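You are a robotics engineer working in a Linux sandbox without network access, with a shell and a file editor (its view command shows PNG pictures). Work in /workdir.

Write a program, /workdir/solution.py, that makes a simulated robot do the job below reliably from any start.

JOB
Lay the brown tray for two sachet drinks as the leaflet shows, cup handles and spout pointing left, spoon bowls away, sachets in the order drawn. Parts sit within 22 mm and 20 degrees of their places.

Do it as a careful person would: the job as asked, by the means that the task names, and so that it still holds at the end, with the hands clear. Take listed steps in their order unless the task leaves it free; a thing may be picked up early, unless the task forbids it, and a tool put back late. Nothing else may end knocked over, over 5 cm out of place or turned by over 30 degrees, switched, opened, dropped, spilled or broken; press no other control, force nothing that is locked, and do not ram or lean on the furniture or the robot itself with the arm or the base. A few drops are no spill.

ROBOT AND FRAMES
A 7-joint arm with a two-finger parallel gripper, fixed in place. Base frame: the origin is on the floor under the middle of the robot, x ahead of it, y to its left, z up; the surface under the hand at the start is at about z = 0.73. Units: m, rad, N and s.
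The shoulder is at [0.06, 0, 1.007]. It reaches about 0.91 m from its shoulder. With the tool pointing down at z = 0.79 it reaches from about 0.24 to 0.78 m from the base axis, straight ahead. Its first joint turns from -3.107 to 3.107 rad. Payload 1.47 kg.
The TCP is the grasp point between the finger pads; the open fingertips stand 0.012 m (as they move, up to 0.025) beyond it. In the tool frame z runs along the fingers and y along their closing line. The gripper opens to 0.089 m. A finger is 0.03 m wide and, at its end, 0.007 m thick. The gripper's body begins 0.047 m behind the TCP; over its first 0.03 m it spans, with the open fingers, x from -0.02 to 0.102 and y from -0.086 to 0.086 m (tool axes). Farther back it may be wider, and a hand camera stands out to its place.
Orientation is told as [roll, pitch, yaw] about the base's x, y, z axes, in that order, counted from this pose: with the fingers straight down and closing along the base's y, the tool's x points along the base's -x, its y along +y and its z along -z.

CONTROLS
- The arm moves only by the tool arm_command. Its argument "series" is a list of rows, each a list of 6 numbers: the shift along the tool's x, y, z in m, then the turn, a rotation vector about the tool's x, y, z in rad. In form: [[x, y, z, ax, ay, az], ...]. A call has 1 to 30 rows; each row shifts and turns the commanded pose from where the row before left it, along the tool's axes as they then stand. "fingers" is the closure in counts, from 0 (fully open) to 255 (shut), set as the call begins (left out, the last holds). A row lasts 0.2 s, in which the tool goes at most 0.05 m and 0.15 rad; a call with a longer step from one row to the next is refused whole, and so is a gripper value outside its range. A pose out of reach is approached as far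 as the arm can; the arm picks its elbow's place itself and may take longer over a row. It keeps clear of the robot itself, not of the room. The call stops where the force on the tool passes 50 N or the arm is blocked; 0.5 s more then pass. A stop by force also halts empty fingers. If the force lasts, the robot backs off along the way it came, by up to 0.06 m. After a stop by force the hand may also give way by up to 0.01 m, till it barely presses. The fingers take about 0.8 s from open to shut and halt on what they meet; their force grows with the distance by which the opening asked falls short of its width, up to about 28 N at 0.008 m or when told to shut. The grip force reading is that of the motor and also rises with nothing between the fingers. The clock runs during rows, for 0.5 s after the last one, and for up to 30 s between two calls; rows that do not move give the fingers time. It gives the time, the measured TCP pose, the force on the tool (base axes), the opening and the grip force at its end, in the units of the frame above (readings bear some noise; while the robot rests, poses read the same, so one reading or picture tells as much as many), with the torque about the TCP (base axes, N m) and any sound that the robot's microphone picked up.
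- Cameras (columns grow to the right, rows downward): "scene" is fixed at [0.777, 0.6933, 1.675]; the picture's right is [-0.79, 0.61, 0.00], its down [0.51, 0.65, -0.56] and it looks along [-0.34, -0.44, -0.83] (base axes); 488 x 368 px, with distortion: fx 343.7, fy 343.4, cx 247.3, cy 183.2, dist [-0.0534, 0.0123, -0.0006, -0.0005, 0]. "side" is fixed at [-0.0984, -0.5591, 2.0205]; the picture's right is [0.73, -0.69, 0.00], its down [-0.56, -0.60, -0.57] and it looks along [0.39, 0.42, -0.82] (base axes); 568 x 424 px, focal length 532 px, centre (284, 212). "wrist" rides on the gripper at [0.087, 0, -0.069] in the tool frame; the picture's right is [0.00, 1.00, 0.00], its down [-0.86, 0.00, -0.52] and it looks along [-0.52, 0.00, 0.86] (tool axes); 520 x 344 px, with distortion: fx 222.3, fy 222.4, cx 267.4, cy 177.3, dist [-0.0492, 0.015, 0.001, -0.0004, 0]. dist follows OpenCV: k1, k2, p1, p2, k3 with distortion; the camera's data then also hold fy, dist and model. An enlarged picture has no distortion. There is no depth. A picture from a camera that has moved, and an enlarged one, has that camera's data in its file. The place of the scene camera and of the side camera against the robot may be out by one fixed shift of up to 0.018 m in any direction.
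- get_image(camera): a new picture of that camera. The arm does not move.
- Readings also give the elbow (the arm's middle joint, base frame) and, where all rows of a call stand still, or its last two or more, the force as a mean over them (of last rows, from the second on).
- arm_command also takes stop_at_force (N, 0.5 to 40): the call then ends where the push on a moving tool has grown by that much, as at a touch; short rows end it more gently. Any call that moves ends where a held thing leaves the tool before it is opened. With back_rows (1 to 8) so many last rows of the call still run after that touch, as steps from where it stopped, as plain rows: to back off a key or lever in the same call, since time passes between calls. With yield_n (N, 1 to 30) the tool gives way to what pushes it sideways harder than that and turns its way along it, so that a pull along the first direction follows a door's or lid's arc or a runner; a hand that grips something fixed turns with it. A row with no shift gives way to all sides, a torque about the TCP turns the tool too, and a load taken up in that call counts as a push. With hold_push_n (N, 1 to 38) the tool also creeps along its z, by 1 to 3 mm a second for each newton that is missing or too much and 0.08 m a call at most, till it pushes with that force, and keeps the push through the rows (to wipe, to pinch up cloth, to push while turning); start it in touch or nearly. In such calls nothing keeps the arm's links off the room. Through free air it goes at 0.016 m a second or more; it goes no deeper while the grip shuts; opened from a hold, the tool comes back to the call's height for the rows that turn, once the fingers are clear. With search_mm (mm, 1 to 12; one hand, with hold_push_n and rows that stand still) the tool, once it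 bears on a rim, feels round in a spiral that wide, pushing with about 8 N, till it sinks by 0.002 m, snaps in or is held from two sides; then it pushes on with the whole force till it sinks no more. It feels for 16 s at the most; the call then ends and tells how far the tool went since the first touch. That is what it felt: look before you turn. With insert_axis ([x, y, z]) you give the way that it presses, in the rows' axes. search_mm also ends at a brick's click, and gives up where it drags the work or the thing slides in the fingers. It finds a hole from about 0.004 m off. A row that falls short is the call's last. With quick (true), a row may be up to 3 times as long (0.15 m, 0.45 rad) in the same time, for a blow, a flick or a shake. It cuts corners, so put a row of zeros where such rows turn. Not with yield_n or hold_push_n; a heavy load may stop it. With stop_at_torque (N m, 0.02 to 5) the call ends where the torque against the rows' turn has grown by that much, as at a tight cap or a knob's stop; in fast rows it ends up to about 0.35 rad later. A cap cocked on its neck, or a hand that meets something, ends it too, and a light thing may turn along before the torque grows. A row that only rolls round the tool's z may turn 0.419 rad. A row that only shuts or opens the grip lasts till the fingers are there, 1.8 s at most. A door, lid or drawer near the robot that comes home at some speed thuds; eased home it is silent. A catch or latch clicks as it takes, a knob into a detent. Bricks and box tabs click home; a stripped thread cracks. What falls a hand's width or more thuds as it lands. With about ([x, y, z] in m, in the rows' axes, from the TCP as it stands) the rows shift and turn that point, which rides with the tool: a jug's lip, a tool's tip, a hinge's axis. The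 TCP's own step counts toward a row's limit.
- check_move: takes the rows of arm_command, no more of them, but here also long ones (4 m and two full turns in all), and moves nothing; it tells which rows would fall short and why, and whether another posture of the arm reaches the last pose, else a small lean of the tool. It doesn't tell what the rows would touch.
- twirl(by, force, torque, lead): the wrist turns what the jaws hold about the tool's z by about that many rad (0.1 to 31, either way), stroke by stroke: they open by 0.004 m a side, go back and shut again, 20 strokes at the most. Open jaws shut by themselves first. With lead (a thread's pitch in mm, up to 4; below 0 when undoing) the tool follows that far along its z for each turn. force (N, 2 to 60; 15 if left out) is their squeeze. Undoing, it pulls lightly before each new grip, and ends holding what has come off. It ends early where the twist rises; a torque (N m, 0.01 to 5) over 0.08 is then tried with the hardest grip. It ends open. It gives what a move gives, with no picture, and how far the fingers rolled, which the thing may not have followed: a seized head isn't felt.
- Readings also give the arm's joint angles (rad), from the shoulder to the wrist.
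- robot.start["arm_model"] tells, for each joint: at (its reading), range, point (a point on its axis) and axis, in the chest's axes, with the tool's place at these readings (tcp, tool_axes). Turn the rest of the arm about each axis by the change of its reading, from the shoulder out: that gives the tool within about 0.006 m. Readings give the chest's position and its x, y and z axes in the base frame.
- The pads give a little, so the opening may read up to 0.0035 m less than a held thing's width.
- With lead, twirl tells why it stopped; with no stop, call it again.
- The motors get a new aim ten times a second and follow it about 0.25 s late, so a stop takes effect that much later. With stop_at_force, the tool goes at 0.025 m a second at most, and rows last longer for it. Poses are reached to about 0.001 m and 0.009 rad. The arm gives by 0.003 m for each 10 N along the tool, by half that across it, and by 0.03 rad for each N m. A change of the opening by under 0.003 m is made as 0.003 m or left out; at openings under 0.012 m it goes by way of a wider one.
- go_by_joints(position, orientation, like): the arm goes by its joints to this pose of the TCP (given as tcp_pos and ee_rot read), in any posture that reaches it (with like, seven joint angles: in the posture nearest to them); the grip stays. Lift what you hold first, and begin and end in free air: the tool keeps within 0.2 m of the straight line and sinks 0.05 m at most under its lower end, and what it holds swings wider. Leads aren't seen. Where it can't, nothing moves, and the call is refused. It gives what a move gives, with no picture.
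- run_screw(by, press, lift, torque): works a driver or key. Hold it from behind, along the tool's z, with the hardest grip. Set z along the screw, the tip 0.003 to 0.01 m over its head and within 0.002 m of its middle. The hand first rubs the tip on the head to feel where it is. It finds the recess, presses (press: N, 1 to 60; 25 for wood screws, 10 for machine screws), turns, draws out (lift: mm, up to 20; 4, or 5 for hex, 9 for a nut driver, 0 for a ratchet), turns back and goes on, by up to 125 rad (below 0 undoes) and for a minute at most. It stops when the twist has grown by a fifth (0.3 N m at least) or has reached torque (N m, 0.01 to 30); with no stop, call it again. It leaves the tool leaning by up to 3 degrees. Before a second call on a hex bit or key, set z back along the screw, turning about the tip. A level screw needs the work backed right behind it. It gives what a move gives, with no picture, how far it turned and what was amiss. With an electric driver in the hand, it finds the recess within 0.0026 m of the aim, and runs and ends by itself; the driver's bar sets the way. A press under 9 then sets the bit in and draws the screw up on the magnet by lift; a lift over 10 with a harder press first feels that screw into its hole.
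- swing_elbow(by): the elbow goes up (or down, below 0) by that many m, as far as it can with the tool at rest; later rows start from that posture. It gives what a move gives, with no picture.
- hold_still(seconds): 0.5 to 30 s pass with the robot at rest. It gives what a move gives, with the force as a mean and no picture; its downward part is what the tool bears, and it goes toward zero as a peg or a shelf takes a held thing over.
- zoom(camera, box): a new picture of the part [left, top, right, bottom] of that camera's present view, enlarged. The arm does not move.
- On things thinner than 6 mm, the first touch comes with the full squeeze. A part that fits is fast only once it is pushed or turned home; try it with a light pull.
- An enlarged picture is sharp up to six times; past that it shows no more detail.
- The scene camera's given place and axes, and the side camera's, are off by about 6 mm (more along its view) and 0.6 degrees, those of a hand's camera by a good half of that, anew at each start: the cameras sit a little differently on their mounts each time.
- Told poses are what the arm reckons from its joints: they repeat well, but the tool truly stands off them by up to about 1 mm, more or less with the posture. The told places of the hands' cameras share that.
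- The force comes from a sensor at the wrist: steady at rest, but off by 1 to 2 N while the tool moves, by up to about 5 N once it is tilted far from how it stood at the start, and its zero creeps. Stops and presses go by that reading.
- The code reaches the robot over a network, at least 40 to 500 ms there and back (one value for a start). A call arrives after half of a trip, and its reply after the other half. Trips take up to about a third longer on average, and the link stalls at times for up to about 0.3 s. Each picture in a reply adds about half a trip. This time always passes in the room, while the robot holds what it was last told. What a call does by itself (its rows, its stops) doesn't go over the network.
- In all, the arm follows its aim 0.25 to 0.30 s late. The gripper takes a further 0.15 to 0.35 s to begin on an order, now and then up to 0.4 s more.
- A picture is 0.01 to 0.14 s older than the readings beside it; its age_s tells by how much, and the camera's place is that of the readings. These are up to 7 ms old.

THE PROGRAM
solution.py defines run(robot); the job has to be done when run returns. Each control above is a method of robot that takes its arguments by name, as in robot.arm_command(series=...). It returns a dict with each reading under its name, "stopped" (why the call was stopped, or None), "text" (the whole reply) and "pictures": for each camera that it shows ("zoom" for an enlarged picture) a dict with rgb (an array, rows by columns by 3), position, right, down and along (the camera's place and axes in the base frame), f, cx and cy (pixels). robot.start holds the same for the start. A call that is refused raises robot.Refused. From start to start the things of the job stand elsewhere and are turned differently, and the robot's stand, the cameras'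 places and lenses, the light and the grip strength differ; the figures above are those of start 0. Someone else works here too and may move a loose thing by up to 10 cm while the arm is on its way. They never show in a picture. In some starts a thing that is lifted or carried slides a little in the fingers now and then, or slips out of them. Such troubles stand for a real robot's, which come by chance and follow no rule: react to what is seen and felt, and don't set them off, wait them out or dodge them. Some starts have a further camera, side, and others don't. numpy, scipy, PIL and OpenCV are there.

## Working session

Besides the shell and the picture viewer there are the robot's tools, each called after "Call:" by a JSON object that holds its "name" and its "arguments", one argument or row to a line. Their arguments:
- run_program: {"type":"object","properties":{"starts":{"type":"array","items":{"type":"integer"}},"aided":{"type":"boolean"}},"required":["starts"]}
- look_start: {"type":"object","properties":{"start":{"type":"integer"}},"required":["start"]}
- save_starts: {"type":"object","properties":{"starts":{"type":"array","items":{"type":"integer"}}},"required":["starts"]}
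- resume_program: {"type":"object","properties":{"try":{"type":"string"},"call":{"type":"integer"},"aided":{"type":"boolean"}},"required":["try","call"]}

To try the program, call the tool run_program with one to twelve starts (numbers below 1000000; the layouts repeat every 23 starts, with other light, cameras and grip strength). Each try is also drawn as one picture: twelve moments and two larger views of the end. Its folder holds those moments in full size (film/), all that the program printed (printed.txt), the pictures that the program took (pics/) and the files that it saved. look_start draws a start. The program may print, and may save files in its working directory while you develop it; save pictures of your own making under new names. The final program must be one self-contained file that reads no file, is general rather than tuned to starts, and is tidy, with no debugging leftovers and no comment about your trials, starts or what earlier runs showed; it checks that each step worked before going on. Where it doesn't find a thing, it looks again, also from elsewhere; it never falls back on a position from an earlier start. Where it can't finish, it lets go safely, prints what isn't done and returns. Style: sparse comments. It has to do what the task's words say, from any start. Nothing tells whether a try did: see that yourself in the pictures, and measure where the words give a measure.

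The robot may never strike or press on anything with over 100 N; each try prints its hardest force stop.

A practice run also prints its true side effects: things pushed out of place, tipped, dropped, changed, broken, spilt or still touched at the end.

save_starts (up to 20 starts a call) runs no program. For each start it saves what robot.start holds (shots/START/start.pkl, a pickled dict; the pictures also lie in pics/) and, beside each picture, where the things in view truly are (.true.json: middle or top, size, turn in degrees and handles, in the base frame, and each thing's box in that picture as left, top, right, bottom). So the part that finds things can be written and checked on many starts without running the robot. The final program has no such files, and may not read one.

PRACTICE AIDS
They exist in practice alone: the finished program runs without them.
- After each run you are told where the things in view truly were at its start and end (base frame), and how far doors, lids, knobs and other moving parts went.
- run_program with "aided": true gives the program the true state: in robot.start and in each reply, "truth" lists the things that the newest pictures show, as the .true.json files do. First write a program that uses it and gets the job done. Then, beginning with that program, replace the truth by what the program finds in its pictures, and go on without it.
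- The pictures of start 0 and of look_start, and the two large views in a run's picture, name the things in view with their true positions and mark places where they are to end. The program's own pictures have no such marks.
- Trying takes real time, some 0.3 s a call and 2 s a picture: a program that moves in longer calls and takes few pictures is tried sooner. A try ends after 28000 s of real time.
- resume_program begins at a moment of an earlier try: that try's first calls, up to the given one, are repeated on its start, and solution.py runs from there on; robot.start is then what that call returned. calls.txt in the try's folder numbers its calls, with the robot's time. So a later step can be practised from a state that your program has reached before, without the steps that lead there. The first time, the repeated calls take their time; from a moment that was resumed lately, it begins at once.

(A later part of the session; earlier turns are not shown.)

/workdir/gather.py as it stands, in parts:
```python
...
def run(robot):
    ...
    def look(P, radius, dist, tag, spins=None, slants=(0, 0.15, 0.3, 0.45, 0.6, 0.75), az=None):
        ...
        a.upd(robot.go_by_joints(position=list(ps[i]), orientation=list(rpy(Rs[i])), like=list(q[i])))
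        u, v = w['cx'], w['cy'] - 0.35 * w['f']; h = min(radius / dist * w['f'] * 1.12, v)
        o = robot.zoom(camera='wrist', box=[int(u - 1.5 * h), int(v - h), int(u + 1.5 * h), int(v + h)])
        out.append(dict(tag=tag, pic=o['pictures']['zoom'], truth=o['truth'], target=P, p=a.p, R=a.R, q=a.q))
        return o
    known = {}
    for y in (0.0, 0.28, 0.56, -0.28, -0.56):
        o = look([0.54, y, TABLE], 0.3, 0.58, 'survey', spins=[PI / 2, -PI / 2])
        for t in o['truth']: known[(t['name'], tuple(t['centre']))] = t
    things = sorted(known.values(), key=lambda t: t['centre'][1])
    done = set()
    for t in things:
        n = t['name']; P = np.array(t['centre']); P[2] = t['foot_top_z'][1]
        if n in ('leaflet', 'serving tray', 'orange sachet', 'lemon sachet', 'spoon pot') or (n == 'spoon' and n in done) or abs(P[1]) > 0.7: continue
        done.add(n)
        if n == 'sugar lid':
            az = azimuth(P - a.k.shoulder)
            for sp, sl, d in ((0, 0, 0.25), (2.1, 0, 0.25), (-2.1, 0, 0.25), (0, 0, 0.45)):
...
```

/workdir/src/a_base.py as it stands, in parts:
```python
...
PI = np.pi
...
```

```bash
cd /workdir && cat stats.txt | head -150; cat shots/0/pics/000_scene.true.json | head -c 6000
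```

```text
0 [0.4518, 0.1438, 1.0484] [-0.001, 0.002, 0.0] ['scene', 'wrist', 'side'] [1.66, -0.518, -1.049, 2.004, -0.449, 1.433, -2.4]
1 [0.2493, 0.4314, 1.0785] [0.0, 0.0, 0.002] ['scene', 'wrist', 'side'] [1.14, -0.026, 0.017, 1.752, 0.0, 1.415, -1.986]
2 [0.3057, 0.4097, 1.0312] [0.0, 0.0, 0.0] ['scene', 'wrist', 'side'] [1.03, -0.005, 0.0, 1.861, 0.0, 1.285, -2.112]
3 [0.44, -0.1608, 1.0526] [0.0, 0.0, 0.0] ['scene', 'wrist', 'side'] [-0.806, -0.244, 0.36, 2.033, 0.087, 1.337, 2.663]
4 [0.4443, 0.0943, 1.0561] [0.0, 0.0, 0.0] ['scene', 'wrist', 'side'] [1.55, -0.646, -0.979, 2.046, -0.524, 1.504, -2.426]
5 [0.2446, 0.32, 1.0454] [-0.004, -0.002, 0.005] ['scene', 'wrist', 'side'] [1.056, -0.372, -0.007, 2.183, -0.005, 1.332, -2.094]
6 [0.3944, 0.2417, 1.086] [0.0, 0.0, 0.0] ['scene', 'wrist', 'side'] [0.761, -0.223, -0.119, 1.934, -0.026, 1.429, -2.492]
7 [0.3738, 0.0756, 1.0783] [0.0, 0.0, 0.0] ['scene', 'wrist', 'side'] [1.21, -0.735, -0.654, 2.187, -0.421, 1.578, -2.452]
8 [0.4484, 0.0793, 1.0633] [0.002, -0.002, 0.002] ['scene', 'wrist', 'side'] [1.525, -0.653, -0.979, 2.023, -0.529, 1.527, -2.461]
9 [0.454, -0.1486, 1.0242] [0.0, 0.0, 0.0] ['scene', 'wrist', 'side'] [-0.75, -0.208, 0.356, 2.082, 0.075, 1.255, 2.716]
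10 [0.4147, 0.2051, 1.0694] [0.0, 0.0, 0.0] ['scene', 'wrist', 'side'] [1.134, -0.278, -0.527, 1.991, -0.141, 1.393, -2.492]
11 [0.4214, -0.1932, 1.0348] [0.0, 0.0, 0.0] ['scene', 'wrist', 'side'] [-0.747, -0.239, 0.229, 2.089, 0.056, 1.286, 2.601]
12 [0.4501, 0.0257, 1.0025] [-0.002, -0.002, -0.002] ['scene', 'wrist', 'side'] [1.463, -0.792, -1.065, 2.183, -0.681, 1.45, -2.482]
13 [0.4711, 0.2513, 1.0197] [0.0, 0.0, 0.002] ['scene', 'wrist', 'side'] [0.485, 0.012, 0.063, 1.874, -0.002, 1.255, -2.594]
14 [0.4189, -0.0231, 1.0327] [0.0, 0.0, 0.0] ['scene', 'wrist', 'side'] [1.297, -0.899, -0.932, 2.194, -0.681, 1.587, -2.555]
15 [0.3708, 0.1252, 1.0503] [0.0, 0.0, 0.0] ['scene', 'wrist', 'side'] [1.281, -0.668, -0.66, 2.246, -0.393, 1.463, -2.361]
16 [0.4317, 0.281, 1.0944] [0.0, -0.002, 0.0] ['scene', 'wrist', 'side'] [0.644, -0.04, 0.003, 1.721, 0.0, 1.459, -2.494]
17 [0.1741, 0.4191, 1.0515] [0.002, 0.0, 0.002] ['scene', 'wrist', 'side'] [1.286, -0.154, 0.017, 1.965, 0.002, 1.33, -1.84]
18 [0.3754, 0.1119, 1.0909] [0.0, 0.0, 0.002] ['scene', 'wrist', 'side'] [1.204, -0.632, -0.602, 2.128, -0.34, 1.557, -2.44]
19 [0.4805, 0.0868, 1.0073] [0.0, 0.0, 0.0] ['scene', 'wrist', 'side'] [1.646, -0.581, -1.185, 2.063, -0.548, 1.356, -2.487]
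20 [0.2367, 0.2681, 1.073] [0.0, 0.0, 0.0] ['scene', 'wrist', 'side'] [0.986, -0.536, 0.002, 2.232, 0.0, 1.445, -2.154]
21 [0.4574, -0.2759, 1.0224] [0.0, -0.002, 0.002] ['scene', 'wrist', 'side'] [-0.564, 0.017, -0.045, 1.861, 0.002, 1.262, 2.531]
22 [0.3508, 0.1619, 1.0976] [-0.002, -0.002, 0.004] ['scene', 'wrist', 'side'] [1.089, -0.548, -0.417, 2.121, -0.215, 1.531, -2.409]
berry sachet
   0 [0.664, -0.275, 0.775] [0.065, 0.009, 0.082] -90.0 2 [0.734, 0.816] 
   1 [0.614, -0.325, 0.775] [0.065, 0.009, 0.082] -90.0 2 [0.734, 0.816] 
   2 [0.614, -0.225, 0.775] [0.065, 0.009, 0.082] -90.0 2 [0.734, 0.816] 
   3 [0.664, -0.325, 0.775] [0.065, 0.009, 0.082] -90.0 2 [0.734, 0.816] 
   4 [0.614, -0.375, 0.775] [0.065, 0.009, 0.082] -90.0 2 [0.734, 0.816] 
   5 [0.664, -0.375, 0.775] [0.065, 0.009, 0.082] -90.0 2 [0.734, 0.816] 
   6 [0.614, -0.225, 0.775] [0.065, 0.009, 0.082] -90.0 2 [0.734, 0.816] 
   7 [0.614, -0.275, 0.775] [0.065, 0.009, 0.082] -90.0 2 [0.734, 0.816] 
   8 [0.664, -0.325, 0.775] [0.065, 0.009, 0.082] -90.0 2 [0.734, 0.816] 
   9 [0.614, -0.275, 0.775] [0.065, 0.009, 0.082] -90.0 2 [0.734, 0.816] 
   10 [0.614, -0.325, 0.775] [0.065, 0.009, 0.082] -90.0 2 [0.734, 0.816] 
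   11 [0.664, -0.375, 0.775] [0.065, 0.009, 0.082] -90.0 2 [0.734, 0.816] 
   12 [0.664, -0.325, 0.775] [0.065, 0.009, 0.082] -90.0 2 [0.734, 0.816] 
   13 [0.664, -0.275, 0.775] [0.065, 0.009, 0.082] -90.0 2 [0.734, 0.816] 
   14 [0.664, -0.325, 0.775] [0.065, 0.009, 0.082] -90.0 2 [0.734, 0.816] 
   15 [0.664, -0.325, 0.775] [0.065, 0.009, 0.082] -90.0 2 [0.734, 0.816] 
   16 [0.614, -0.375, 0.775] [0.065, 0.009, 0.082] -90.0 2 [0.734, 0.816] 
   17 [0.664, -0.225, 0.775] [0.065, 0.009, 0.082] -90.0 2 [0.734, 0.816] 
   18 [0.664, -0.225, 0.775] [0.065, 0.009, 0.082] -90.0 2 [0.734, 0.816] 
   19 [0.614, -0.475, 0.775] [0.065, 0.009, 0.082] -90.0 2 [0.734, 0.816] 
   20 [0.614, -0.275, 0.775] [0.065, 0.009, 0.082] -90.0 2 [0.734, 0.816] 
   21 [0.664, -0.375, 0.775] [0.065, 0.009, 0.082] -90.0 2 [0.734, 0.816] 
   22 [0.614, -0.325, 0.775] [0.065, 0.009, 0.082] -90.0 2 [0.734, 0.816] 
cup
   0 [0.529, -0.264, 0.76] [0.121, 0.094, 0.06] 25.0 0 [0.73, 0.79] [[0.581, -0.24, 0.772]]
   0 [0.543, 0.352, 0.76] [0.121, 0.094, 0.06] 5.0 0 [0.73, 0.79] [[0.599, 0.357, 0.772]]
   1 [0.483, -0.348, 0.76] [0.121, 0.094, 0.06] -6.0 0 [0.73, 0.79] [[0.54, -0.354, 0.772]]
   1 [0.5, 0.303, 0.76] [0.121, 0.094, 0.06] 4.0 0 [0.73, 0.79] [[0.557, 0.307, 0.772]]
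   2 [0.466, -0.239, 0.76] [0.121, 0.094, 0.06] 20.0 0 [0.73, 0.79] [[0.519, -0.219, 0.772]]
   2 [0.507, 0.396, 0.76] [0.121, 0.094, 0.06] 2.0 0 [0.73, 0.79] [[0.564, 0.398, 0.772]]
   3 [0.529, -0.314, 0.76] [0.121, 0.094, 0.06] 25.0 0 [0.73, 0.79] [[0.581, -0.29, 0.772]]
   3 [0.529, 0.295, 0.76] [0.121, 0.094, 0.06] -25.0 0 [0.73, 0.79] [[0.58, 0.271, 0.772]]
   4 [0.451, -0.395, 0.76] [0.121, 0.094, 0.06] 77.0 0 [0.73, 0.79] [[0.464, -0.34, 0.772]]
   4 [0.476, 0.242, 0.76] [0.121, 0.094, 0.06] -18.0 0 [0.73, 0.79] [[0.53, 0.224, 0.772]]
   5 [0.532, -0.372, 0.76] [0.121, 0.094, 0.06] 29.0 0 [0.73, 0.79] [[0.582, -0.345, 0.772]]
   5 [0.548, 0.249, 0.76] [0.121, 0.094, 0.06] -20.0 0 [0.73, 0.79] [[0.601, 0.229, 0.772]]
   6 [0.479, -0.214, 0.76] [0.121, 0.094, 0.06] 25.0 0 [0.73, 0.79] [[0.53, -0.19, 0.772]]
   6 [0.479, 0.394, 0.76] [0.121, 0.094, 0.06] -25.0 0 [0.73, 0.79] [[0.53, 0.37, 0.772]]
   7 [0.471, 0.347, 0.76] [0.121, 0.094, 0.06] -12.0 0 [0.73, 0.79] [[0.527, 0.336, 0.772]]
   7 [0.479, -0.264, 0.76] [0.121, 0.094, 0.06] 25.0 0 [0.73, 0.79] [[0.531, -0.24, 0.772]]
   8 [0.521, 0.298, 0.76] [0.121, 0.094, 0.06] -27.0 0 [0.73, 0.79] [[0.571, 0.272, 0.772]]
   8 [0.529, -0.314, 0.76] [0.121, 0.094, 0.06] 25.0 0 [0.73, 0.79] [[0.581, -0.29, 0.772]]
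   9 [0.479, -0.264, 0.76] [0.121, 0.094, 0.06] 25.0 0 [0.73, 0.79] [[0.531, -0.24, 0.772]]
   9 [0.494, 0.356, 0.76] [0.121, 0.094, 0.06] -3.0 0 [0.73, 0.79] [[0.55, 0.354, 0.772]]
   10 [0.479, -0.314, 0.76] [0.121, 0.094, 0.06] 25.0 0 [0.73, 0.79] [[0.53, -0.29, 0.772]]
   10 [0.518, 0.309, 0.76] [0.121, 0.094, 0.06] 5.0 0 [0.73, 0.79] [[0.574, 0.315, 0.772]]
   11 [0.488, -0.374, 0.76] [0.121, 0.094, 0.06] 96.0 0 [0.73, 0.79] [[0.482, -0.318, 0.772]]
   11 [0.571, 0.282, 0.76] [0.121, 0.094, 0.06] -2.0 0 [0.73, 0.79] [[0.627, 0.28, 0.772]]
   12 [0.526, 0.299, 0.76] [0.121, 0.094, 0.06] -14.0 0 [0.73, 0.79] [[0.581, 0.285, 0.772]]
   12 [0.529, -0.314, 0.76] [0.121, 0.094, 0.06] 25.0 0 [0.73, 0.79] [[0.581, -0.29, 0.772]]
   13 [0.529, -0.264, 0.76] [0.121, 0.094, 0.06] 25.0 0 [0.73, 0.79] [[0.581, -0.24, 0.772]]
   13 [0.544, 0.387, 0.76] [0.121, 0.094, 0.06] 6.0 0 [0.73, 0.79] [[0.6, 0.393, 0.772]]
   14 [0.528, -0.364, 0.76] [0.121, 0.094, 0.06] 101.0 0 [0.73, 0.79] [[0.517, -0.308, 0.772]]
   14 [0.529, 0.295, 0.76] [0.121, 0.094, 0.06] -25.0 0 [0.73, 0.79] [[0.58, 0.271, 0.772]]
   15 [0.529, -0.314, 0.76] [0.121, 0.094, 0.06] 25.0 0 [0.73, 0.79] [[0.581, -0.29, 0.772]]
   15 [0.549, 0.294, 0.76] [0.121, 0.094, 0.06] -20.0 0 [0.73, 0.79] [[0.602, 0.275, 0.772]]
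   16 [0.479, -0.364, 0.76] [0.121, 0.094, 0.06] 25.0 0 [0.73, 0.79] [[0.531, -0.34, 0.772]]
   16 [0.563, 0.241, 0.76] [0.121, 0.094, 0.06] 4.0 0 [0.73, 0.79] [[0.62, 0.246, 0.772]]
   17 [0.508, -0.237, 0.76] [0.121, 0.094, 0.06] 13.0 0 [0.73, 0.79] [[0.563, -0.225, 0.772]]
   17 [0.555, 0.391, 0.76] [0.121, 0.094, 0.06] -8.0 0 [0.73, 0.79] [[0.611, 0.383, 0.772]]
   18 [0.529, -0.214, 0.76] [0.121, 0.094, 0.06] 25.0 0 [0.73, 0.79] [[0.581, -0.19, 0.772]]
   18 [0.557, 0.395, 0.76] [0.121, 0.094, 0.06] -22.0 0 [0.73, 0.79] [[0.61, 0.374, 0.772]]
   19 [0.479, -0.464, 0.76] [0.121, 0.094, 0.06] 25.0 0 [0.73, 0.79] [[0.531, -0.44, 0.772]]
   19 [0.479, 0.145, 0.76] [0.121, 0.094, 0.06] -25.0 0 [0.73, 0.79] [[0.53, 0.121, 0.772]]
   20 [0.453, -0.266, 0.76] [0.121, 0.094, 0.06] 12.0 0 [0.73, 0.79] [[0.508, -0.255, 0.772]]
   20 [0.487, 0.35, 0.76] [0.121, 0.094, 0.06] -21.0 0 [0.73, 0.79] [[0.54, 0.329, 0.772]]
   21 [0.529, -0.364, 0.76] [0.121, 0.094, 0.06] 25.0 0 [0.73, 0.79] [[0.581, -0.34, 0.772]]
   21 [0.568, 0.248, 0.76] [0.121, 0.094, 0.06] -21.0 0 [0.73, 0.79] [[0.621, 0.228, 0.772]]
   22 [0.479, -0.314, 0.76] [0.121, 0.094, 0.06] 25.0 0 [0.73, 0.79] [[0.531, -0.29, 0.772]]
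   22 [0.516, 0.301, 0.76] [0.121, 0.094, 0.06] -34.0 0 [0.73, 0.79] [[0.563, 0.27, 0.772]]
hot water pot
   0 [0.715, 0.337, 0.776] [0.138, 0.074, 0.092] 107.0 0 [0.73, 0.822] 
   1 [0.68, 0.373, 0.776] [0.138, 0.074, 0.092] -38.0 0 [0.73, 0.822] 
   2 [0.646, 0.482, 0.776] [0.138, 0.074, 0.092] -88.0 0 [0.73, 0.822] 
   3 [0.756, 0.365, 0.776] [0.138, 0.074, 0.092] -30.0 0 [0.73, 0.822] 
   4 [0.65, 0.363, 0.776] [0.138, 0.074, 0.092] 150.0 0 [0.73, 0.822] 
   5 [0.714, 0.255, 0.776] [0.138, 0.074, 0.092] -7.0 0 [0.73, 0.822] 
   6 [0.696, 0.487, 0.776] [0.138, 0.074, 0.092] -141.0 0 [0.73, 0.822] 
   7 [0.659, 0.353, 0.776] [0.138, 0.074, 0.092] -70.0 0 [0.73, 0.822] 
   8 [0.723, 0.38, 0.776] [0.138, 0.074, 0.092] -80.0 0 [0.73, 0.822] 
   9 [0.649, 0.325, 0.776] [0.138, 0.074, 0.092] -115.0 0 [0.73, 0.822] 
   10 [0.699, 0.327, 0.776] [0.138, 0.074, 0.092] 34.0 0 [0.73, 0.822] 
   11 [0.704, 0.315, 0.776] [0.138, 0.074, 0.092] -75.0 0 [0.73, 0.822] 
   12 [0.795, 0.33, 0.776] [0.138, 0.074, 0.092] -28.0 0 [0.73, 0.822] 
   13 [0.695, 0.386, 0.776] [0.138, 0.074, 0.092] -102.0 0 [0.73, 0.822] 
   14 [0.721, 0.331, 0.776] [0.138, 0.074, 0.092] -43.0 0 [0.73, 0.822] 
   15 [0.761, 0.311, 0.776] [0.138, 0.074, 0.092] 59.0 0 [0.73, 0.822] 
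   16 [0.737, 0.263, 0.776] [0.138, 0.074, 0.092] 137.0 0 [0.73, 0.822] 
   17 [0.735, 0.421, 0.776] [0.138, 0.074, 0.092] -79.0 0 [0.73, 0.822] 
   18 [0.738, 0.464, 0.776] [0.138, 0.074, 0.092] -160.0 0 [0.73, 0.822] 
   19 [0.672, 0.234, 0.776] [0.138, 0.074, 0.092] 138.0 0 [0.73, 0.822] 
   20 [0.665, 0.379, 0.776] [0.138, 0.074, 0.092] -66.0 0 [0.73, 0.822] 
   21 [0.783, 0.29, 0.776] [0.138, 0.074, 0.092] -71.0 0 [0.73, 0.822] 
   22 [0.679, 0.286, 0.776] [0.138, 0.074, 0.092] -129.0 0 [0.73, 0.822] 
leaflet
   0 [0.774, 0.009, 0.863] [0.42, 0.193, 0.265] -98.0 0 [0.73, 0.995] 
   6 [0.707, 0.123, 0.863] [0.42, 0.193, 0.265] -84.0 0 [0.73, 0.995] 
   7 [0.712, -0.006, 0.863] [0.42, 0.193, 0.265] -87.0 0 [0.73, 0.995] 
   8 [0.77, -0.033, 0.863] [0.42, 0.193, 0.265] -96.0 0 [0.73, 0.995] 
   9 [0.737, 0.002, 0.863] [0.42, 0.193, 0.265] -78.0 0 [0.73, 0.995] 
   11 [0.771, -0.061, 0.863] [0.42, 0.193, 0.265] -78.0 0 [0.73, 0.995] 
   12 [0.78, 0.006, 0.863] [0.42, 0.193, 0.265] -83.0 0 [0.73, 0.995] 
   14 [0.764, -0.019, 0.863] [0.42, 0.193, 0.265] -93.0 0 [0.73, 0.995] 
   18 [0.736, 0.09, 0.863] [0.42, 0.193, 0.265] -88.0 0 [0.73, 0.995] 
   21 [0.791, -0.054, 0.863] [0.42, 0.193, 0.265] -92.0 0 [0.73, 0.995] 
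lemon sachet
   0 [0.632, -0.275, 0.775] [0.065, 0.009, 0.082] -90.0 2 [0.734, 0.816] 
   1 [0.582, -0.325, 0.775] [0.065, 0.009, 0.082] -90.0 2 [0.734, 0.816] 
   2 [0.582, -0.225, 0.775] [0.065, 0.009, 0.082] -90.0 2 [0.734, 0.816] 
   3 [0.632, -0.325, 0.775] [0.065, 0.009, 0.082] -90.0 2 [0.734, 0.816] 
   4 [0.582, -0.375, 0.775] [0.065, 0.009, 0.082] -90.0 2 [0.734, 0.816] 
   5 [0.632, -0.375, 0.775] [0.065, 0.009, 0.082] -90.0 2 [0.734, 0.816] 
   6 [0.582, -0.225, 0.775] [0.065, 0.009, 0.082] -90.0 2 [0.734, 0.816] 
   7 [0.582, -0.275, 0.775] [0.065, 0.009, 0.082] -90.0 2 [0.734, 0.816] 
   8 [0.632, -0.325, 0.775] [0.065, 0.009, 0.082] -90.0 2 [0.734, 0.816] 
   9 [0.582, -0.275, 0.775] [0.065, 0.009, 0.082] -90.0 2 [0.734, 0.816] 
   10 [0.582, -0.325, 0.775] [0.065, 0.009, 0.082] -90.0 2 [0.734, 0.816] 
   11 [0.632, -0.375, 0.775] [0.065, 0.009, 0.082] -90.0 2 [0.734, 0.816] 
   12 [0.632, -0.325, 0.775] [0.065, 0.009, 0.082] -90.0 2 [0.734, 0.816] 
   13 [0.632, -0.275, 0.775] [0.065, 0.009, 0.082] -90.0 2 [0.734, 0.816] 
   14 [0.632, -0.325, 0.775] [0.065, 0.009, 0.082] -90.0 2 [0.734, 0.816] 
   15 [0.632, -0.325, 0.775] [0.065, 0.009, 0.082] -90.0 2 [0.734, 0.816] 
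   16 [0.582, -0.375, 0.775] [0.065, 0.009, 0.082] -90.0 2 [0.734, 0.816] 
   17 [0.632, -0.225, 0.775] [0.065, 0.009, 0.082] -90.0 2 [0.734, 0.816] 
   18 [0.632, -0.225, 0.775] [0.065, 0.009, 0.082] -90.0 2 [0.734, 0.816] 
   19 [0.582, -0.475, 0.775] [0.065, 0.009, 0.082] -90.0 2 [0.734, 0.816] 
{"time_s": 0.0, "things": [{"name": "serving tray", "centre": [0.47, 0.04, 0.74], "size": [0.45, 0.29, 0.02], "yaw": -90.0, "tilt": 0, "foot_top_z": [0.73, 0.75], "box": [136, 110, 278, 236]}, {"name": "saucer", "centre": [0.362, 0.399, 0.739], "size": [0.147, 0.143, 0.018], "yaw": -95.0, "tilt": 0, "foot_top_z": [0.73, 0.748], "box": [275, 201, 324, 245]}, {"name": "cup", "centre": [0.543, 0.352, 0.76], "size": [0.121, 0.094, 0.06], "yaw": 5.0, "tilt": 0, "foot_top_z": [0.73, 0.79], "handles": [[0.599, 0.357, 0.772]], "box": [225, 220, 262, 256]}, {"name": "spoon", "centre": [0.515, 0.509, 0.809], "size": [0.176, 0.038, 0.014], "yaw": -130.0, "tilt": 49, "foot_top_z": [0.738, 0.881], "box": [282, 242, 297, 291]}, {"name": "saucer", "centre": [0.353, -0.288, 0.739], "size": [0.147, 0.143, 0.018], "yaw": -86.0, "tilt": 0, "foot_top_z": [0.73, 0.748], "box": [163, 85, 199, 111]}, {"name": "cup", "centre": [0.529, -0.264, 0.76], "size": [0.121, 0.094, 0.06], "yaw": 25.0, "tilt": 0, "foot_top_z": [0.73, 0.79], "handles": [[0.581, -0.24, 0.772]], "box": [131, 101, 159, 129]}, {"name": "spoon", "centre": [0.507, 0.529, 0.809], "size": [0.176, 0.038, 0.014], "yaw": 167.0, "tilt": 122, "foot_top_z": [0.731, 0.888], "box": [281, 256, 318, 289]}, {"name": "sachet rack", "centre": [0.506, -0.427, 0.746], "size": [0.074, 0.092, 0.032], "yaw": -169.0, "tilt": 0, "foot_top_z": [0.73, 0.762], "box": [115, 83, 147, 108]}, {"name": "orange sachet", "centre": [0.696, -0.275, 0.775], "size": [0.065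, 0.009, 0.082], "yaw": -90.0, "tilt": 2, "foot_top_z": [0.734, 0.816], "box": [93, 122, 104, 140]}, {"name": "lemon sachet", "centre": [0.632, -0.275, 0.775], "size": [0.065, 0.009, 0.082], "yaw": -90.0, "tilt": 2, "foot_top_z": [0.734, 0.816], "box": [109, 113, 122, 135]}, {"name": "berry sachet", "centre": [0.664, -0.275, 0.775], "size": [0.065, 0.009, 0.082], "yaw": -90.0, "tilt": 2, "foot_top_z": [0.734, 0.816], "box": [101, 118, 113, 140]}, {"name": "hot water pot", "centre": [0.715, 0.337, 0.776], "size": [0.138, 0.074, 0.092], "yaw": 107.0, "tilt": 0, "foot_top_z": [0.73, 0.822], "box": [166, 252, 209, 290]}, {"name": "pot lid", "centre": [0.737, 0.477, 0.743], "size": [0.068, 0.068, 0.027], "yaw": 37.0, "tilt": 0, "foot_top_z": [0.73, 0.757], "box": [200, 310, 226, 338]}, {"name": "sugar bowl", "centre": [0.614, -0.462, 0.757], "size": [0.058, 0.058, 0.055], "yaw": 21.0, "tilt": 0, "foot_top_z": [0.73, 0.785], "box": [90, 90, 110, 110]}, {"name": "sugar lid", "centre": [0.39, -0.449, 0.743], "size": [0.058, 0.058, 0.027], "yaw": 19.0, "tilt": 0, "foot_top_z": [0.73, 0.757], "box": [148, 78, 162, 87]}, {"name": "leaflet", "centre": [0.774, 0.009, 0.863], "size": [0.42, 0.193, 0.265], "yaw": -98.0, "tilt": 0, "foot_top_z": [0.73, 0.995], "box": [48, 113, 173, 280]}]}
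```

```bash
cd /workdir && sed -i "s/things = sorted(known.values(), key=lambda t: t\['centre'\]\[1\])/things = sorted([t for t in known.values() if 'foot_top_z' in t], key=lambda t: t['centre'][1])/; s/for t in o\['truth'\]: known\[(t\['name'\], tuple(t\['centre'\]))\] = t/for t in o['truth']:\n            if 'centre' in t: known[(t['name'], tuple(t['centre']))] = t/" gather.py && cat src/a_base.py exp_head.py gather.py > solution.py && python3 -c "import ast;ast.parse(open('solution.py').read())" && sed -n 22,32p gather.py; cat runs/011_start15/printed.txt
```

```text
        out.append(dict(tag=tag, pic=o['pictures']['zoom'], truth=o['truth'], target=P, p=a.p, R=a.R, q=a.q))
        return o
    known = {}
    for y in (0.0, 0.28, 0.56, -0.28, -0.56):
        o = look([0.54, y, TABLE], 0.3, 0.58, 'survey', spins=[PI / 2, -PI / 2])
        for t in o['truth']:
            if 'centre' in t: known[(t['name'], tuple(t['centre']))] = t
    things = sorted([t for t in known.values() if 'foot_top_z' in t], key=lambda t: t['centre'][1])
    done = set()
    for t in things:
        n = t['name']; P = np.array(t['centre']); P[2] = t['foot_top_z'][1]
Traceback (most recent call last):
  File "solution.py", line 179, in run
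    n = t['name']; P = np.array(t['centre']); P[2] = t['foot_top_z'][1]
                                                     ~^^^^^^^^^^^^^^
KeyError: 'foot_top_z'
```

View /workdir/start0/pics/000_scene.png

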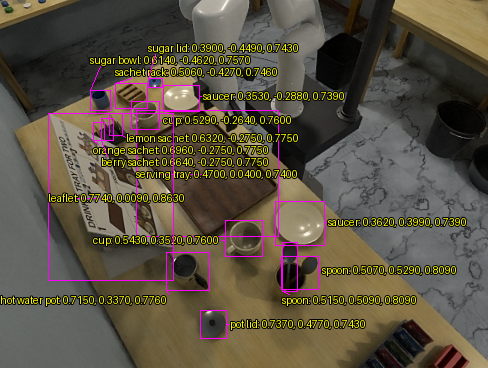

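```bash
cd /workdir && python3 - <<'E'
s=open('gather.py').read()
s=s.replace("    done = set()\n","""    done = set()
    tray = [t for t in things if t['name'] == 'serving tray'][0]['centre']
    look([tray[0] + 0.29, tray[1], 0.87], 0.15, 0.42, 'leaflet', spins=[PI, 0], slants=(0.9, 0.75), az=0)
""")
open('gather.py','w').write(s)
E
cat src/a_base.py exp_head.py gather.py > solution.py
```

```text
(no output)
```

Call:
{"name": "run_program", "arguments": {
  "starts": [15,19,0,3],
  "aided": true
}}

```text
start 15: the program ran to its end; ended at 78 s after 44 calls; force stops 0; side effects: none; picture: runs/012_start15/film.png
truly, at the start (base frame, m): serving tray middle [0.47, -0.01, 0.74], turned -90.0 degrees; saucer middle [0.362, 0.393, 0.739], turned -87.0 degrees; cup middle [0.549, 0.294, 0.76], turned -20.0 degrees; spoon middle [0.587, 0.415, 0.809], turned -157.0 degrees; saucer middle [0.35, -0.384, 0.739], turned -99.0 degrees; cup middle [0.529, -0.314, 0.76], turned 25.0 degrees; spoon middle [0.589, 0.435, 0.809], turned 140.0 degrees; sachet rack middle [0.815, -0.404, 0.746], turned -29.0 degrees; orange sachet middle [0.696, -0.325, 0.775], turned -90.0 degrees; lemon sachet middle [0.632, -0.325, 0.775], turned -90.0 degrees; berry sachet middle [0.664, -0.325, 0.775], turned -90.0 degrees; hot water pot middle [0.761, 0.311, 0.776], turned 59.0 degrees; pot lid middle [0.458, 0.584, 0.743], turned 24.0 degrees; sugar bowl middle [0.55, -0.502, 0.757], turned 0.0 degrees; sugar lid middle [0.423, -0.542, 0.743], turned 42.0 degrees
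truly, at the end (base frame, m): serving tray middle [0.47, -0.01, 0.74], turned -90.0 degrees; saucer middle [0.362, 0.393, 0.739], turned -87.0 degrees; cup middle [0.549, 0.294, 0.76], turned -20.0 degrees; spoon middle [0.587, 0.415, 0.809], turned -157.0 degrees; saucer middle [0.35, -0.384, 0.739], turned -99.0 degrees; cup middle [0.529, -0.314, 0.76], turned 25.0 degrees; spoon middle [0.589, 0.435, 0.809], turned 140.0 degrees; sachet rack middle [0.815, -0.404, 0.746], turned -29.0 degrees; orange sachet middle [0.696, -0.325, 0.775], turned -90.0 degrees; lemon sachet middle [0.632, -0.325, 0.775], turned -90.0 degrees; berry sachet middle [0.664, -0.325, 0.775], turned -90.0 degrees; hot water pot middle [0.761, 0.311, 0.776], turned 59.0 degrees; pot lid middle [0.458, 0.584, 0.743], turned 24.0 degrees; sugar bowl middle [0.55, -0.502, 0.757], turned 0.0 degrees; sugar lid middle [0.423, -0.542, 0.743], turned 42.0 degrees; spoon pot middle [0.602, 0.424, 0.78], turned -92.0 degrees
truly, parts that move: light switch rocker turns from -7 (shut) to 7 (open) degrees: 7 at the start, 7 to 7 on the way, 7 at the end
no view leaflet

start 19: the program ran to its end; ended at 64 s after 46 calls; force stops 0; side effects: none; picture: runs/012_start19/film.png
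truly, at the start (base frame, m): serving tray middle [0.42, -0.16, 0.74], turned -90.0 degrees; saucer middle [0.304, 0.325, 0.739], turned 179.0 degrees; cup middle [0.479, 0.145, 0.76], turned -25.0 degrees; spoon middle [0.467, 0.265, 0.809], turned -157.0 degrees; saucer middle [0.277, -0.511, 0.739], turned -22.0 degrees; cup middle [0.479, -0.464, 0.76], turned 25.0 degrees; spoon middle [0.469, 0.285, 0.809], turned 140.0 degrees; sachet rack middle [0.465, -0.603, 0.746], turned -86.0 degrees; orange sachet middle [0.646, -0.475, 0.775], turned -90.0 degrees; lemon sachet middle [0.582, -0.475, 0.775], turned -90.0 degrees; berry sachet middle [0.614, -0.475, 0.775], turned -90.0 degrees; hot water pot middle [0.672, 0.234, 0.776], turned 138.0 degrees; pot lid middle [0.556, 0.402, 0.743], turned -83.0 degrees; sugar bowl middle [0.639, -0.557, 0.757], turned -88.0 degrees; sugar lid middle [0.295, -0.666, 0.743], turned -86.0 degrees; spoon pot middle [0.482, 0.274, 0.78], turned -92.0 degrees
truly, at the end (base frame, m): serving tray middle [0.42, -0.16, 0.74], turned -90.0 degrees; saucer middle [0.304, 0.325, 0.739], turned 179.0 degrees; cup middle [0.479, 0.145, 0.76], turned -25.0 degrees; spoon middle [0.467, 0.265, 0.809], turned -157.0 degrees; saucer middle [0.277, -0.511, 0.739], turned -22.0 degrees; cup middle [0.479, -0.464, 0.76], turned 25.0 degrees; spoon middle [0.469, 0.285, 0.809], turned 140.0 degrees; sachet rack middle [0.465, -0.603, 0.746], turned -86.0 degrees; orange sachet middle [0.646, -0.475, 0.775], turned -90.0 degrees; lemon sachet middle [0.582, -0.475, 0.775], turned -90.0 degrees; berry sachet middle [0.614, -0.475, 0.775], turned -90.0 degrees; hot water pot middle [0.672, 0.234, 0.776], turned 138.0 degrees; pot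 lid middle [0.556, 0.402, 0.743], turned -83.0 degrees; sugar bowl middle [0.639, -0.557, 0.757], turned -88.0 degrees; sugar lid middle [0.295, -0.666, 0.743], turned -86.0 degrees; spoon pot middle [0.482, 0.274, 0.78], turned -92.0 degrees
truly, parts that move: light switch rocker turns from -7 (shut) to 7 (open) degrees: 7 at the start, 7 to 7 on the way, 7 at the end

start 0: the program ran to its end; ended at 51 s after 44 calls; force stops 0; side effects: none; picture: runs/012_start0/film.png
truly, at the start (base frame, m): serving tray middle [0.47, 0.04, 0.74], turned -90.0 degrees; saucer middle [0.362, 0.399, 0.739], turned -95.0 degrees; cup middle [0.543, 0.352, 0.76], turned 5.0 degrees; spoon middle [0.515, 0.509, 0.809], turned -130.0 degrees; saucer middle [0.353, -0.288, 0.739], turned -86.0 degrees; cup middle [0.529, -0.264, 0.76], turned 25.0 degrees; spoon middle [0.507, 0.529, 0.809], turned 167.0 degrees; sachet rack middle [0.506, -0.427, 0.746], turned -169.0 degrees; orange sachet middle [0.696, -0.275, 0.775], turned -90.0 degrees; lemon sachet middle [0.632, -0.275, 0.775], turned -90.0 degrees; berry sachet middle [0.664, -0.275, 0.775], turned -90.0 degrees; hot water pot middle [0.715, 0.337, 0.776], turned 107.0 degrees; pot lid middle [0.737, 0.477, 0.743], turned 37.0 degrees; sugar bowl middle [0.614, -0.462, 0.757], turned 21.0 degrees; sugar lid middle [0.39, -0.449, 0.743], turned 19.0 degrees; leaflet middle [0.774, 0.009, 0.863], turned -98.0 degrees
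truly, at the end (base frame, m): serving tray middle [0.47, 0.04, 0.74], turned -90.0 degrees; saucer middle [0.362, 0.399, 0.739], turned -95.0 degrees; cup middle [0.543, 0.352, 0.76], turned 5.0 degrees; spoon middle [0.515, 0.509, 0.809], turned -130.0 degrees; saucer middle [0.353, -0.288, 0.739], turned -86.0 degrees; cup middle [0.529, -0.264, 0.76], turned 25.0 degrees; spoon middle [0.507, 0.529, 0.809], turned 167.0 degrees; sachet rack middle [0.506, -0.427, 0.746], turned -169.0 degrees; orange sachet middle [0.696, -0.275, 0.775], turned -90.0 degrees; lemon sachet middle [0.632, -0.275, 0.775], turned -90.0 degrees; berry sachet middle [0.664, -0.275, 0.775], turned -90.0 degrees; hot water pot middle [0.715, 0.337, 0.776], turned 107.0 degrees; pot lid middle [0.737, 0.477, 0.743], turned 37.0 degrees; sugar bowl middle [0.614, -0.462, 0.757], turned 21.0 degrees; sugar lid middle [0.39, -0.449, 0.743], turned 19.0 degrees; spoon pot middle [0.524, 0.525, 0.78], turned -64.0 degrees
no view leaflet

start 3: the program ran to its end; ended at 56 s after 44 calls; force stops 0; side effects: none; picture: runs/012_start3/film.png
truly, at the start (base frame, m): serving tray middle [0.47, -0.01, 0.74], turned -90.0 degrees; saucer middle [0.351, 0.325, 0.739], turned -96.0 degrees; cup middle [0.529, 0.295, 0.76], turned -25.0 degrees; spoon middle [0.537, 0.426, 0.809], turned -178.0 degrees; saucer middle [0.342, -0.399, 0.739], turned 107.0 degrees; cup middle [0.529, -0.314, 0.76], turned 25.0 degrees; spoon middle [0.546, 0.445, 0.809], turned 120.0 degrees; sachet rack middle [0.817, -0.324, 0.746], turned 76.0 degrees; orange sachet middle [0.696, -0.325, 0.775], turned -90.0 degrees; lemon sachet middle [0.632, -0.325, 0.775], turned -90.0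 degrees; berry sachet middle [0.664, -0.325, 0.775], turned -90.0 degrees; hot water pot middle [0.756, 0.365, 0.776], turned -30.0 degrees; pot lid middle [0.327, 0.491, 0.744], turned -109.0 degrees; sugar bowl middle [0.556, -0.504, 0.757], turned -61.0 degrees; sugar lid middle [0.426, -0.567, 0.743], turned 137.0 degrees
truly, at the end (base frame, m): serving tray middle [0.47, -0.01, 0.74], turned -90.0 degrees; saucer middle [0.351, 0.325, 0.739], turned -96.0 degrees; cup middle [0.529, 0.295, 0.76], turned -25.0 degrees; spoon middle [0.537, 0.426, 0.809], turned -178.0 degrees; saucer middle [0.342, -0.399, 0.739], turned 107.0 degrees; cup middle [0.529, -0.314, 0.76], turned 25.0 degrees; spoon middle [0.546, 0.445, 0.809], turned 120.0 degrees; sachet rack middle [0.817, -0.324, 0.746], turned 76.0 degrees; orange sachet middle [0.696, -0.325, 0.775], turned -90.0 degrees; lemon sachet middle [0.632, -0.325, 0.775], turned -90.0 degrees; berry sachet middle [0.664, -0.325, 0.775], turned -90.0 degrees; hot water pot middle [0.756, 0.365, 0.776], turned -30.0 degrees; pot lid middle [0.327, 0.491, 0.744], turned -109.0 degrees; sugar bowl middle [0.556, -0.504, 0.757], turned -61.0 degrees; sugar lid middle [0.426, -0.567, 0.743], turned 137.0 degrees; spoon pot middle [0.555, 0.43, 0.78], turned -112.0 degrees
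no view leaflet
```

```bash
cd /workdir && for s in 15 19 0 3; do cp runs/012_start$s/gather.pkl data/g$s.pkl; done; cat > showg.py <<'E'
import pickle,sys,numpy as np,cv2
d=pickle.load(open(sys.argv[1],'rb')); tags=sys.argv[4:] 
ims=[]
for i,s in enumerate(d['shots']):
    if tags and not any(t in s['tag'] for t in tags): continue
    im=np.ascontiguousarray(s['pic']['rgb'][...,::-1]); im=cv2.resize(im,(520,347))
    cv2.putText(im,f"{i} {s['tag']}",(5,15),0,0.5,(0,255,255),1); ims.append(im)
c=int(sys.argv[3])
while len(ims)%c: ims.append(np.zeros_like(ims[0]))
cv2.imwrite(sys.argv[2],np.vstack([np.hstack(ims[i:i+c]) for i in range(0,len(ims),c)]))
E
python3 showg.py data/g19.pkl pics/g19.png 4; python3 showg.py data/g15.pkl pics/g15.png 4
```

```text
(no output)
```

View /workdir/pics/g19.png

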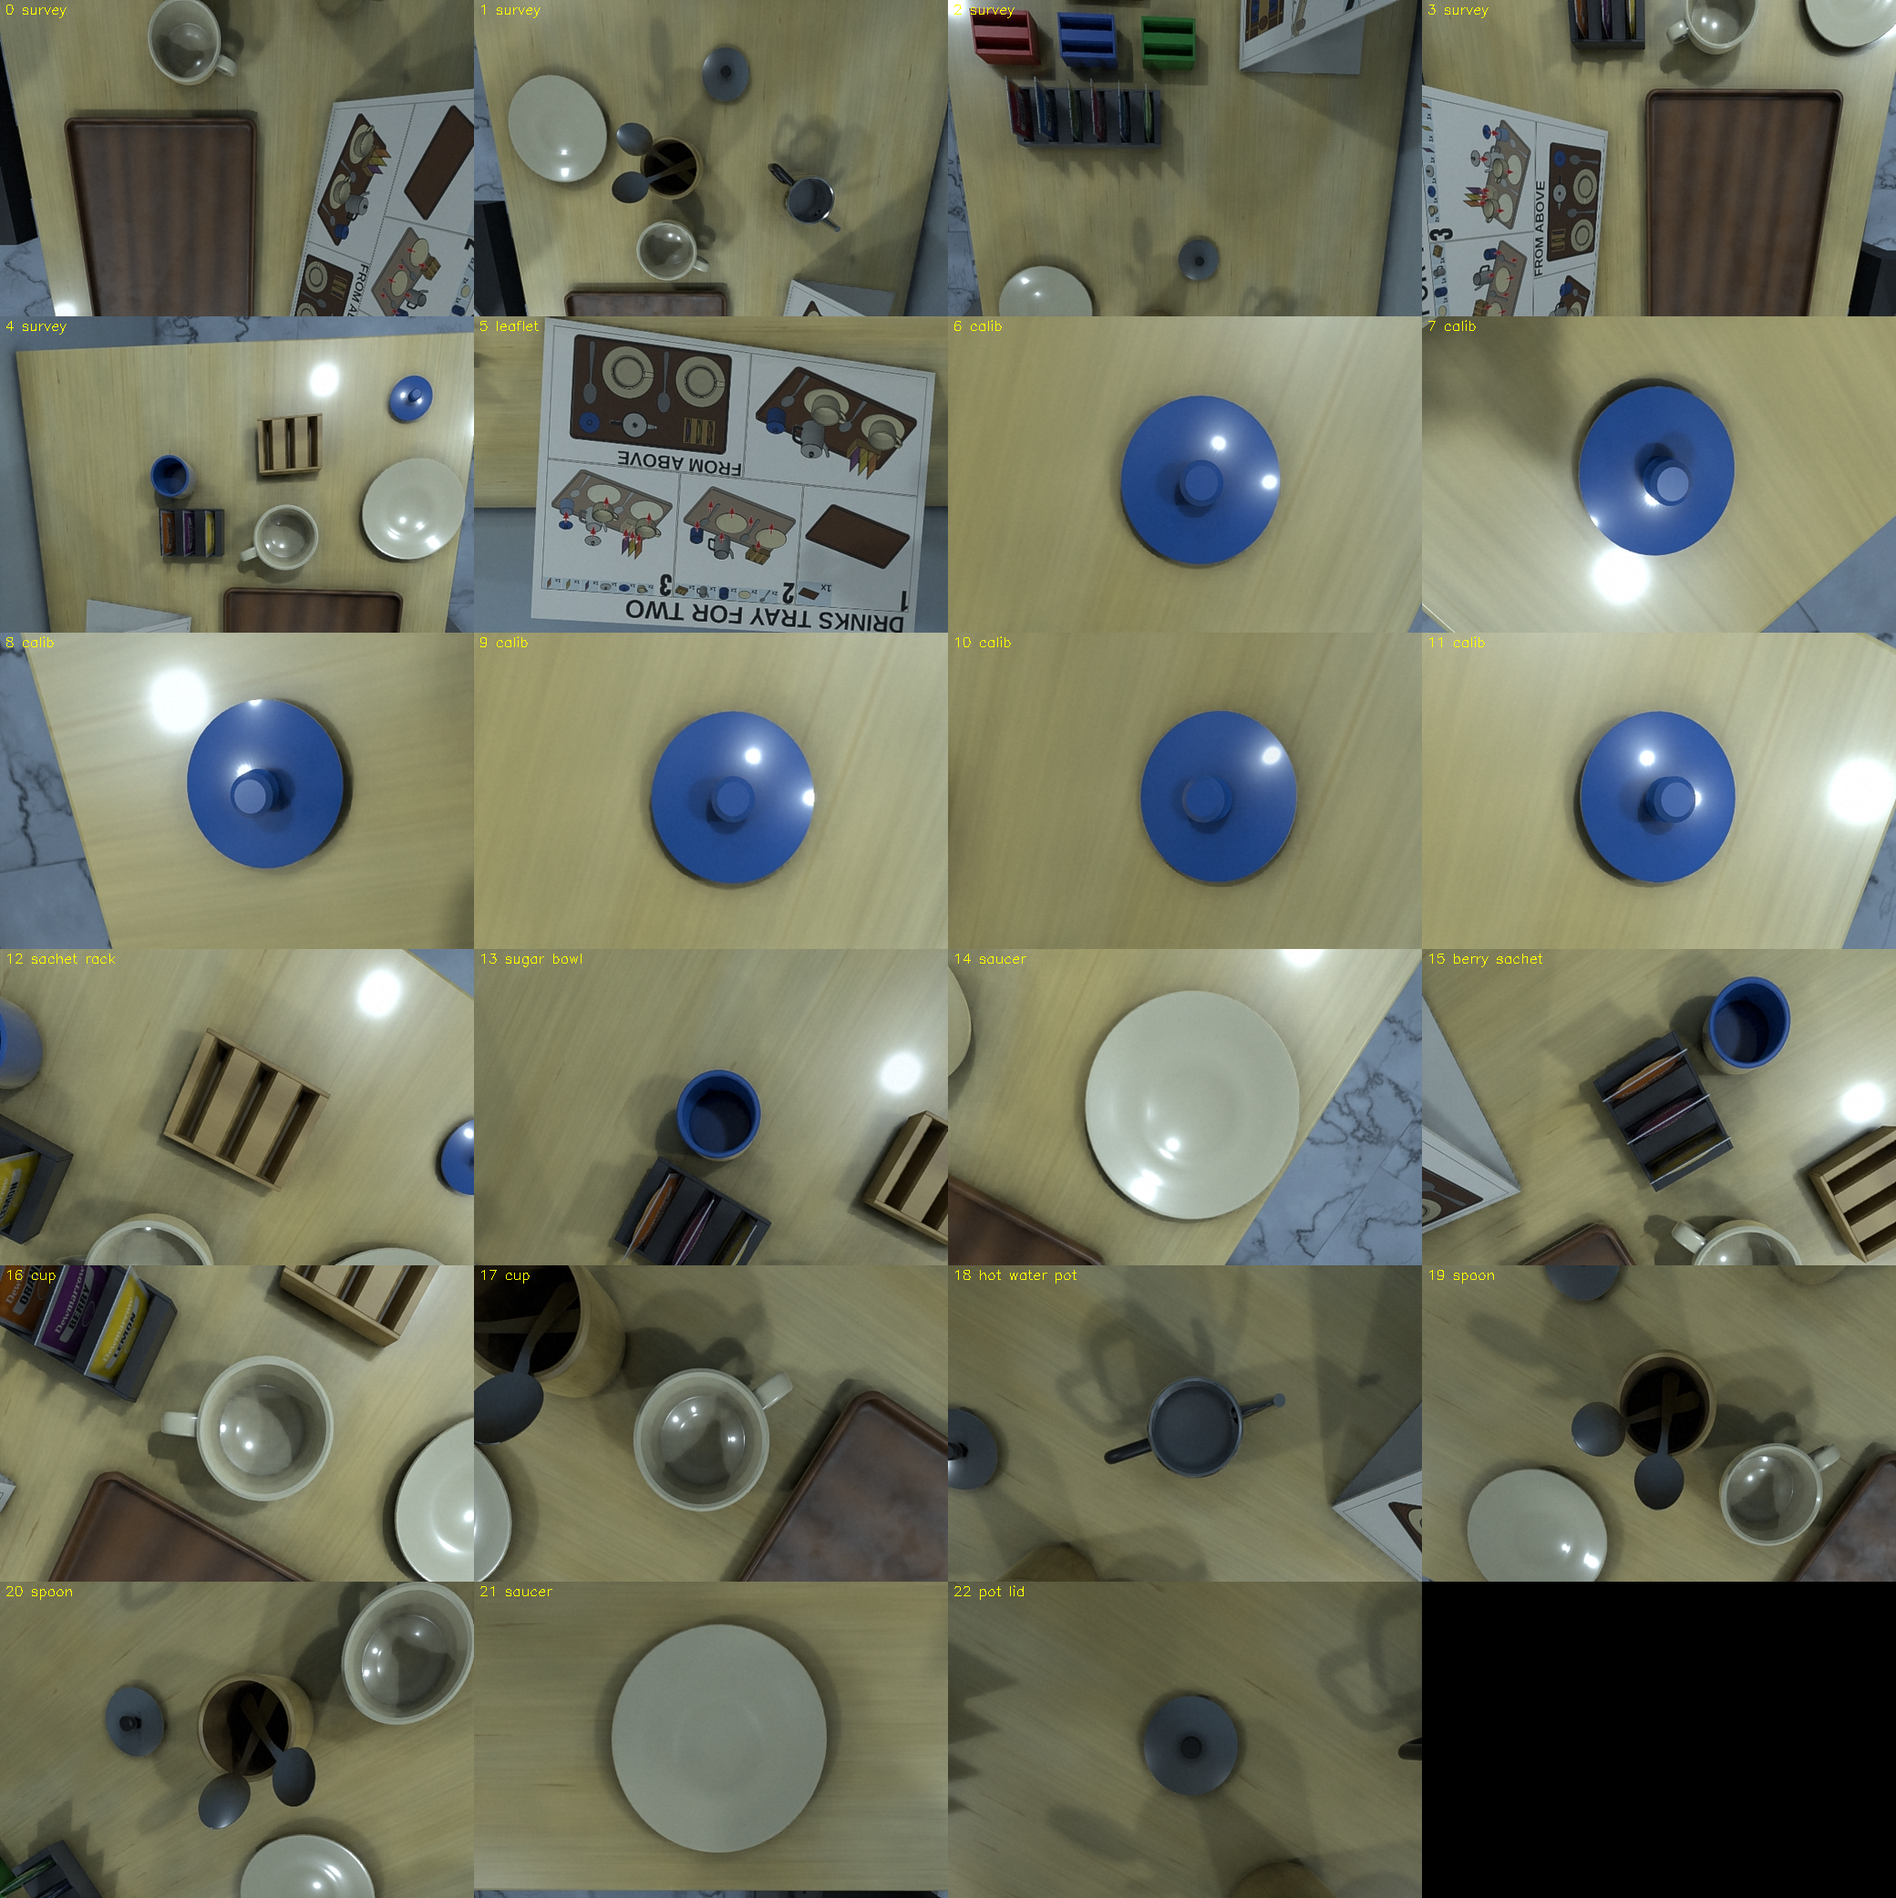

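```bash
cd /workdir && sed -i "s/spins=\[PI, 0\], slants=(0.9, 0.75), az=0)/spins=[PI, 0, 2.6, -2.6], slants=(0.9, 0.75, 0.6, 0.45), az=0)/" gather.py && cat src/a_base.py exp_head.py gather.py > solution.py
```

```text
(no output)
```

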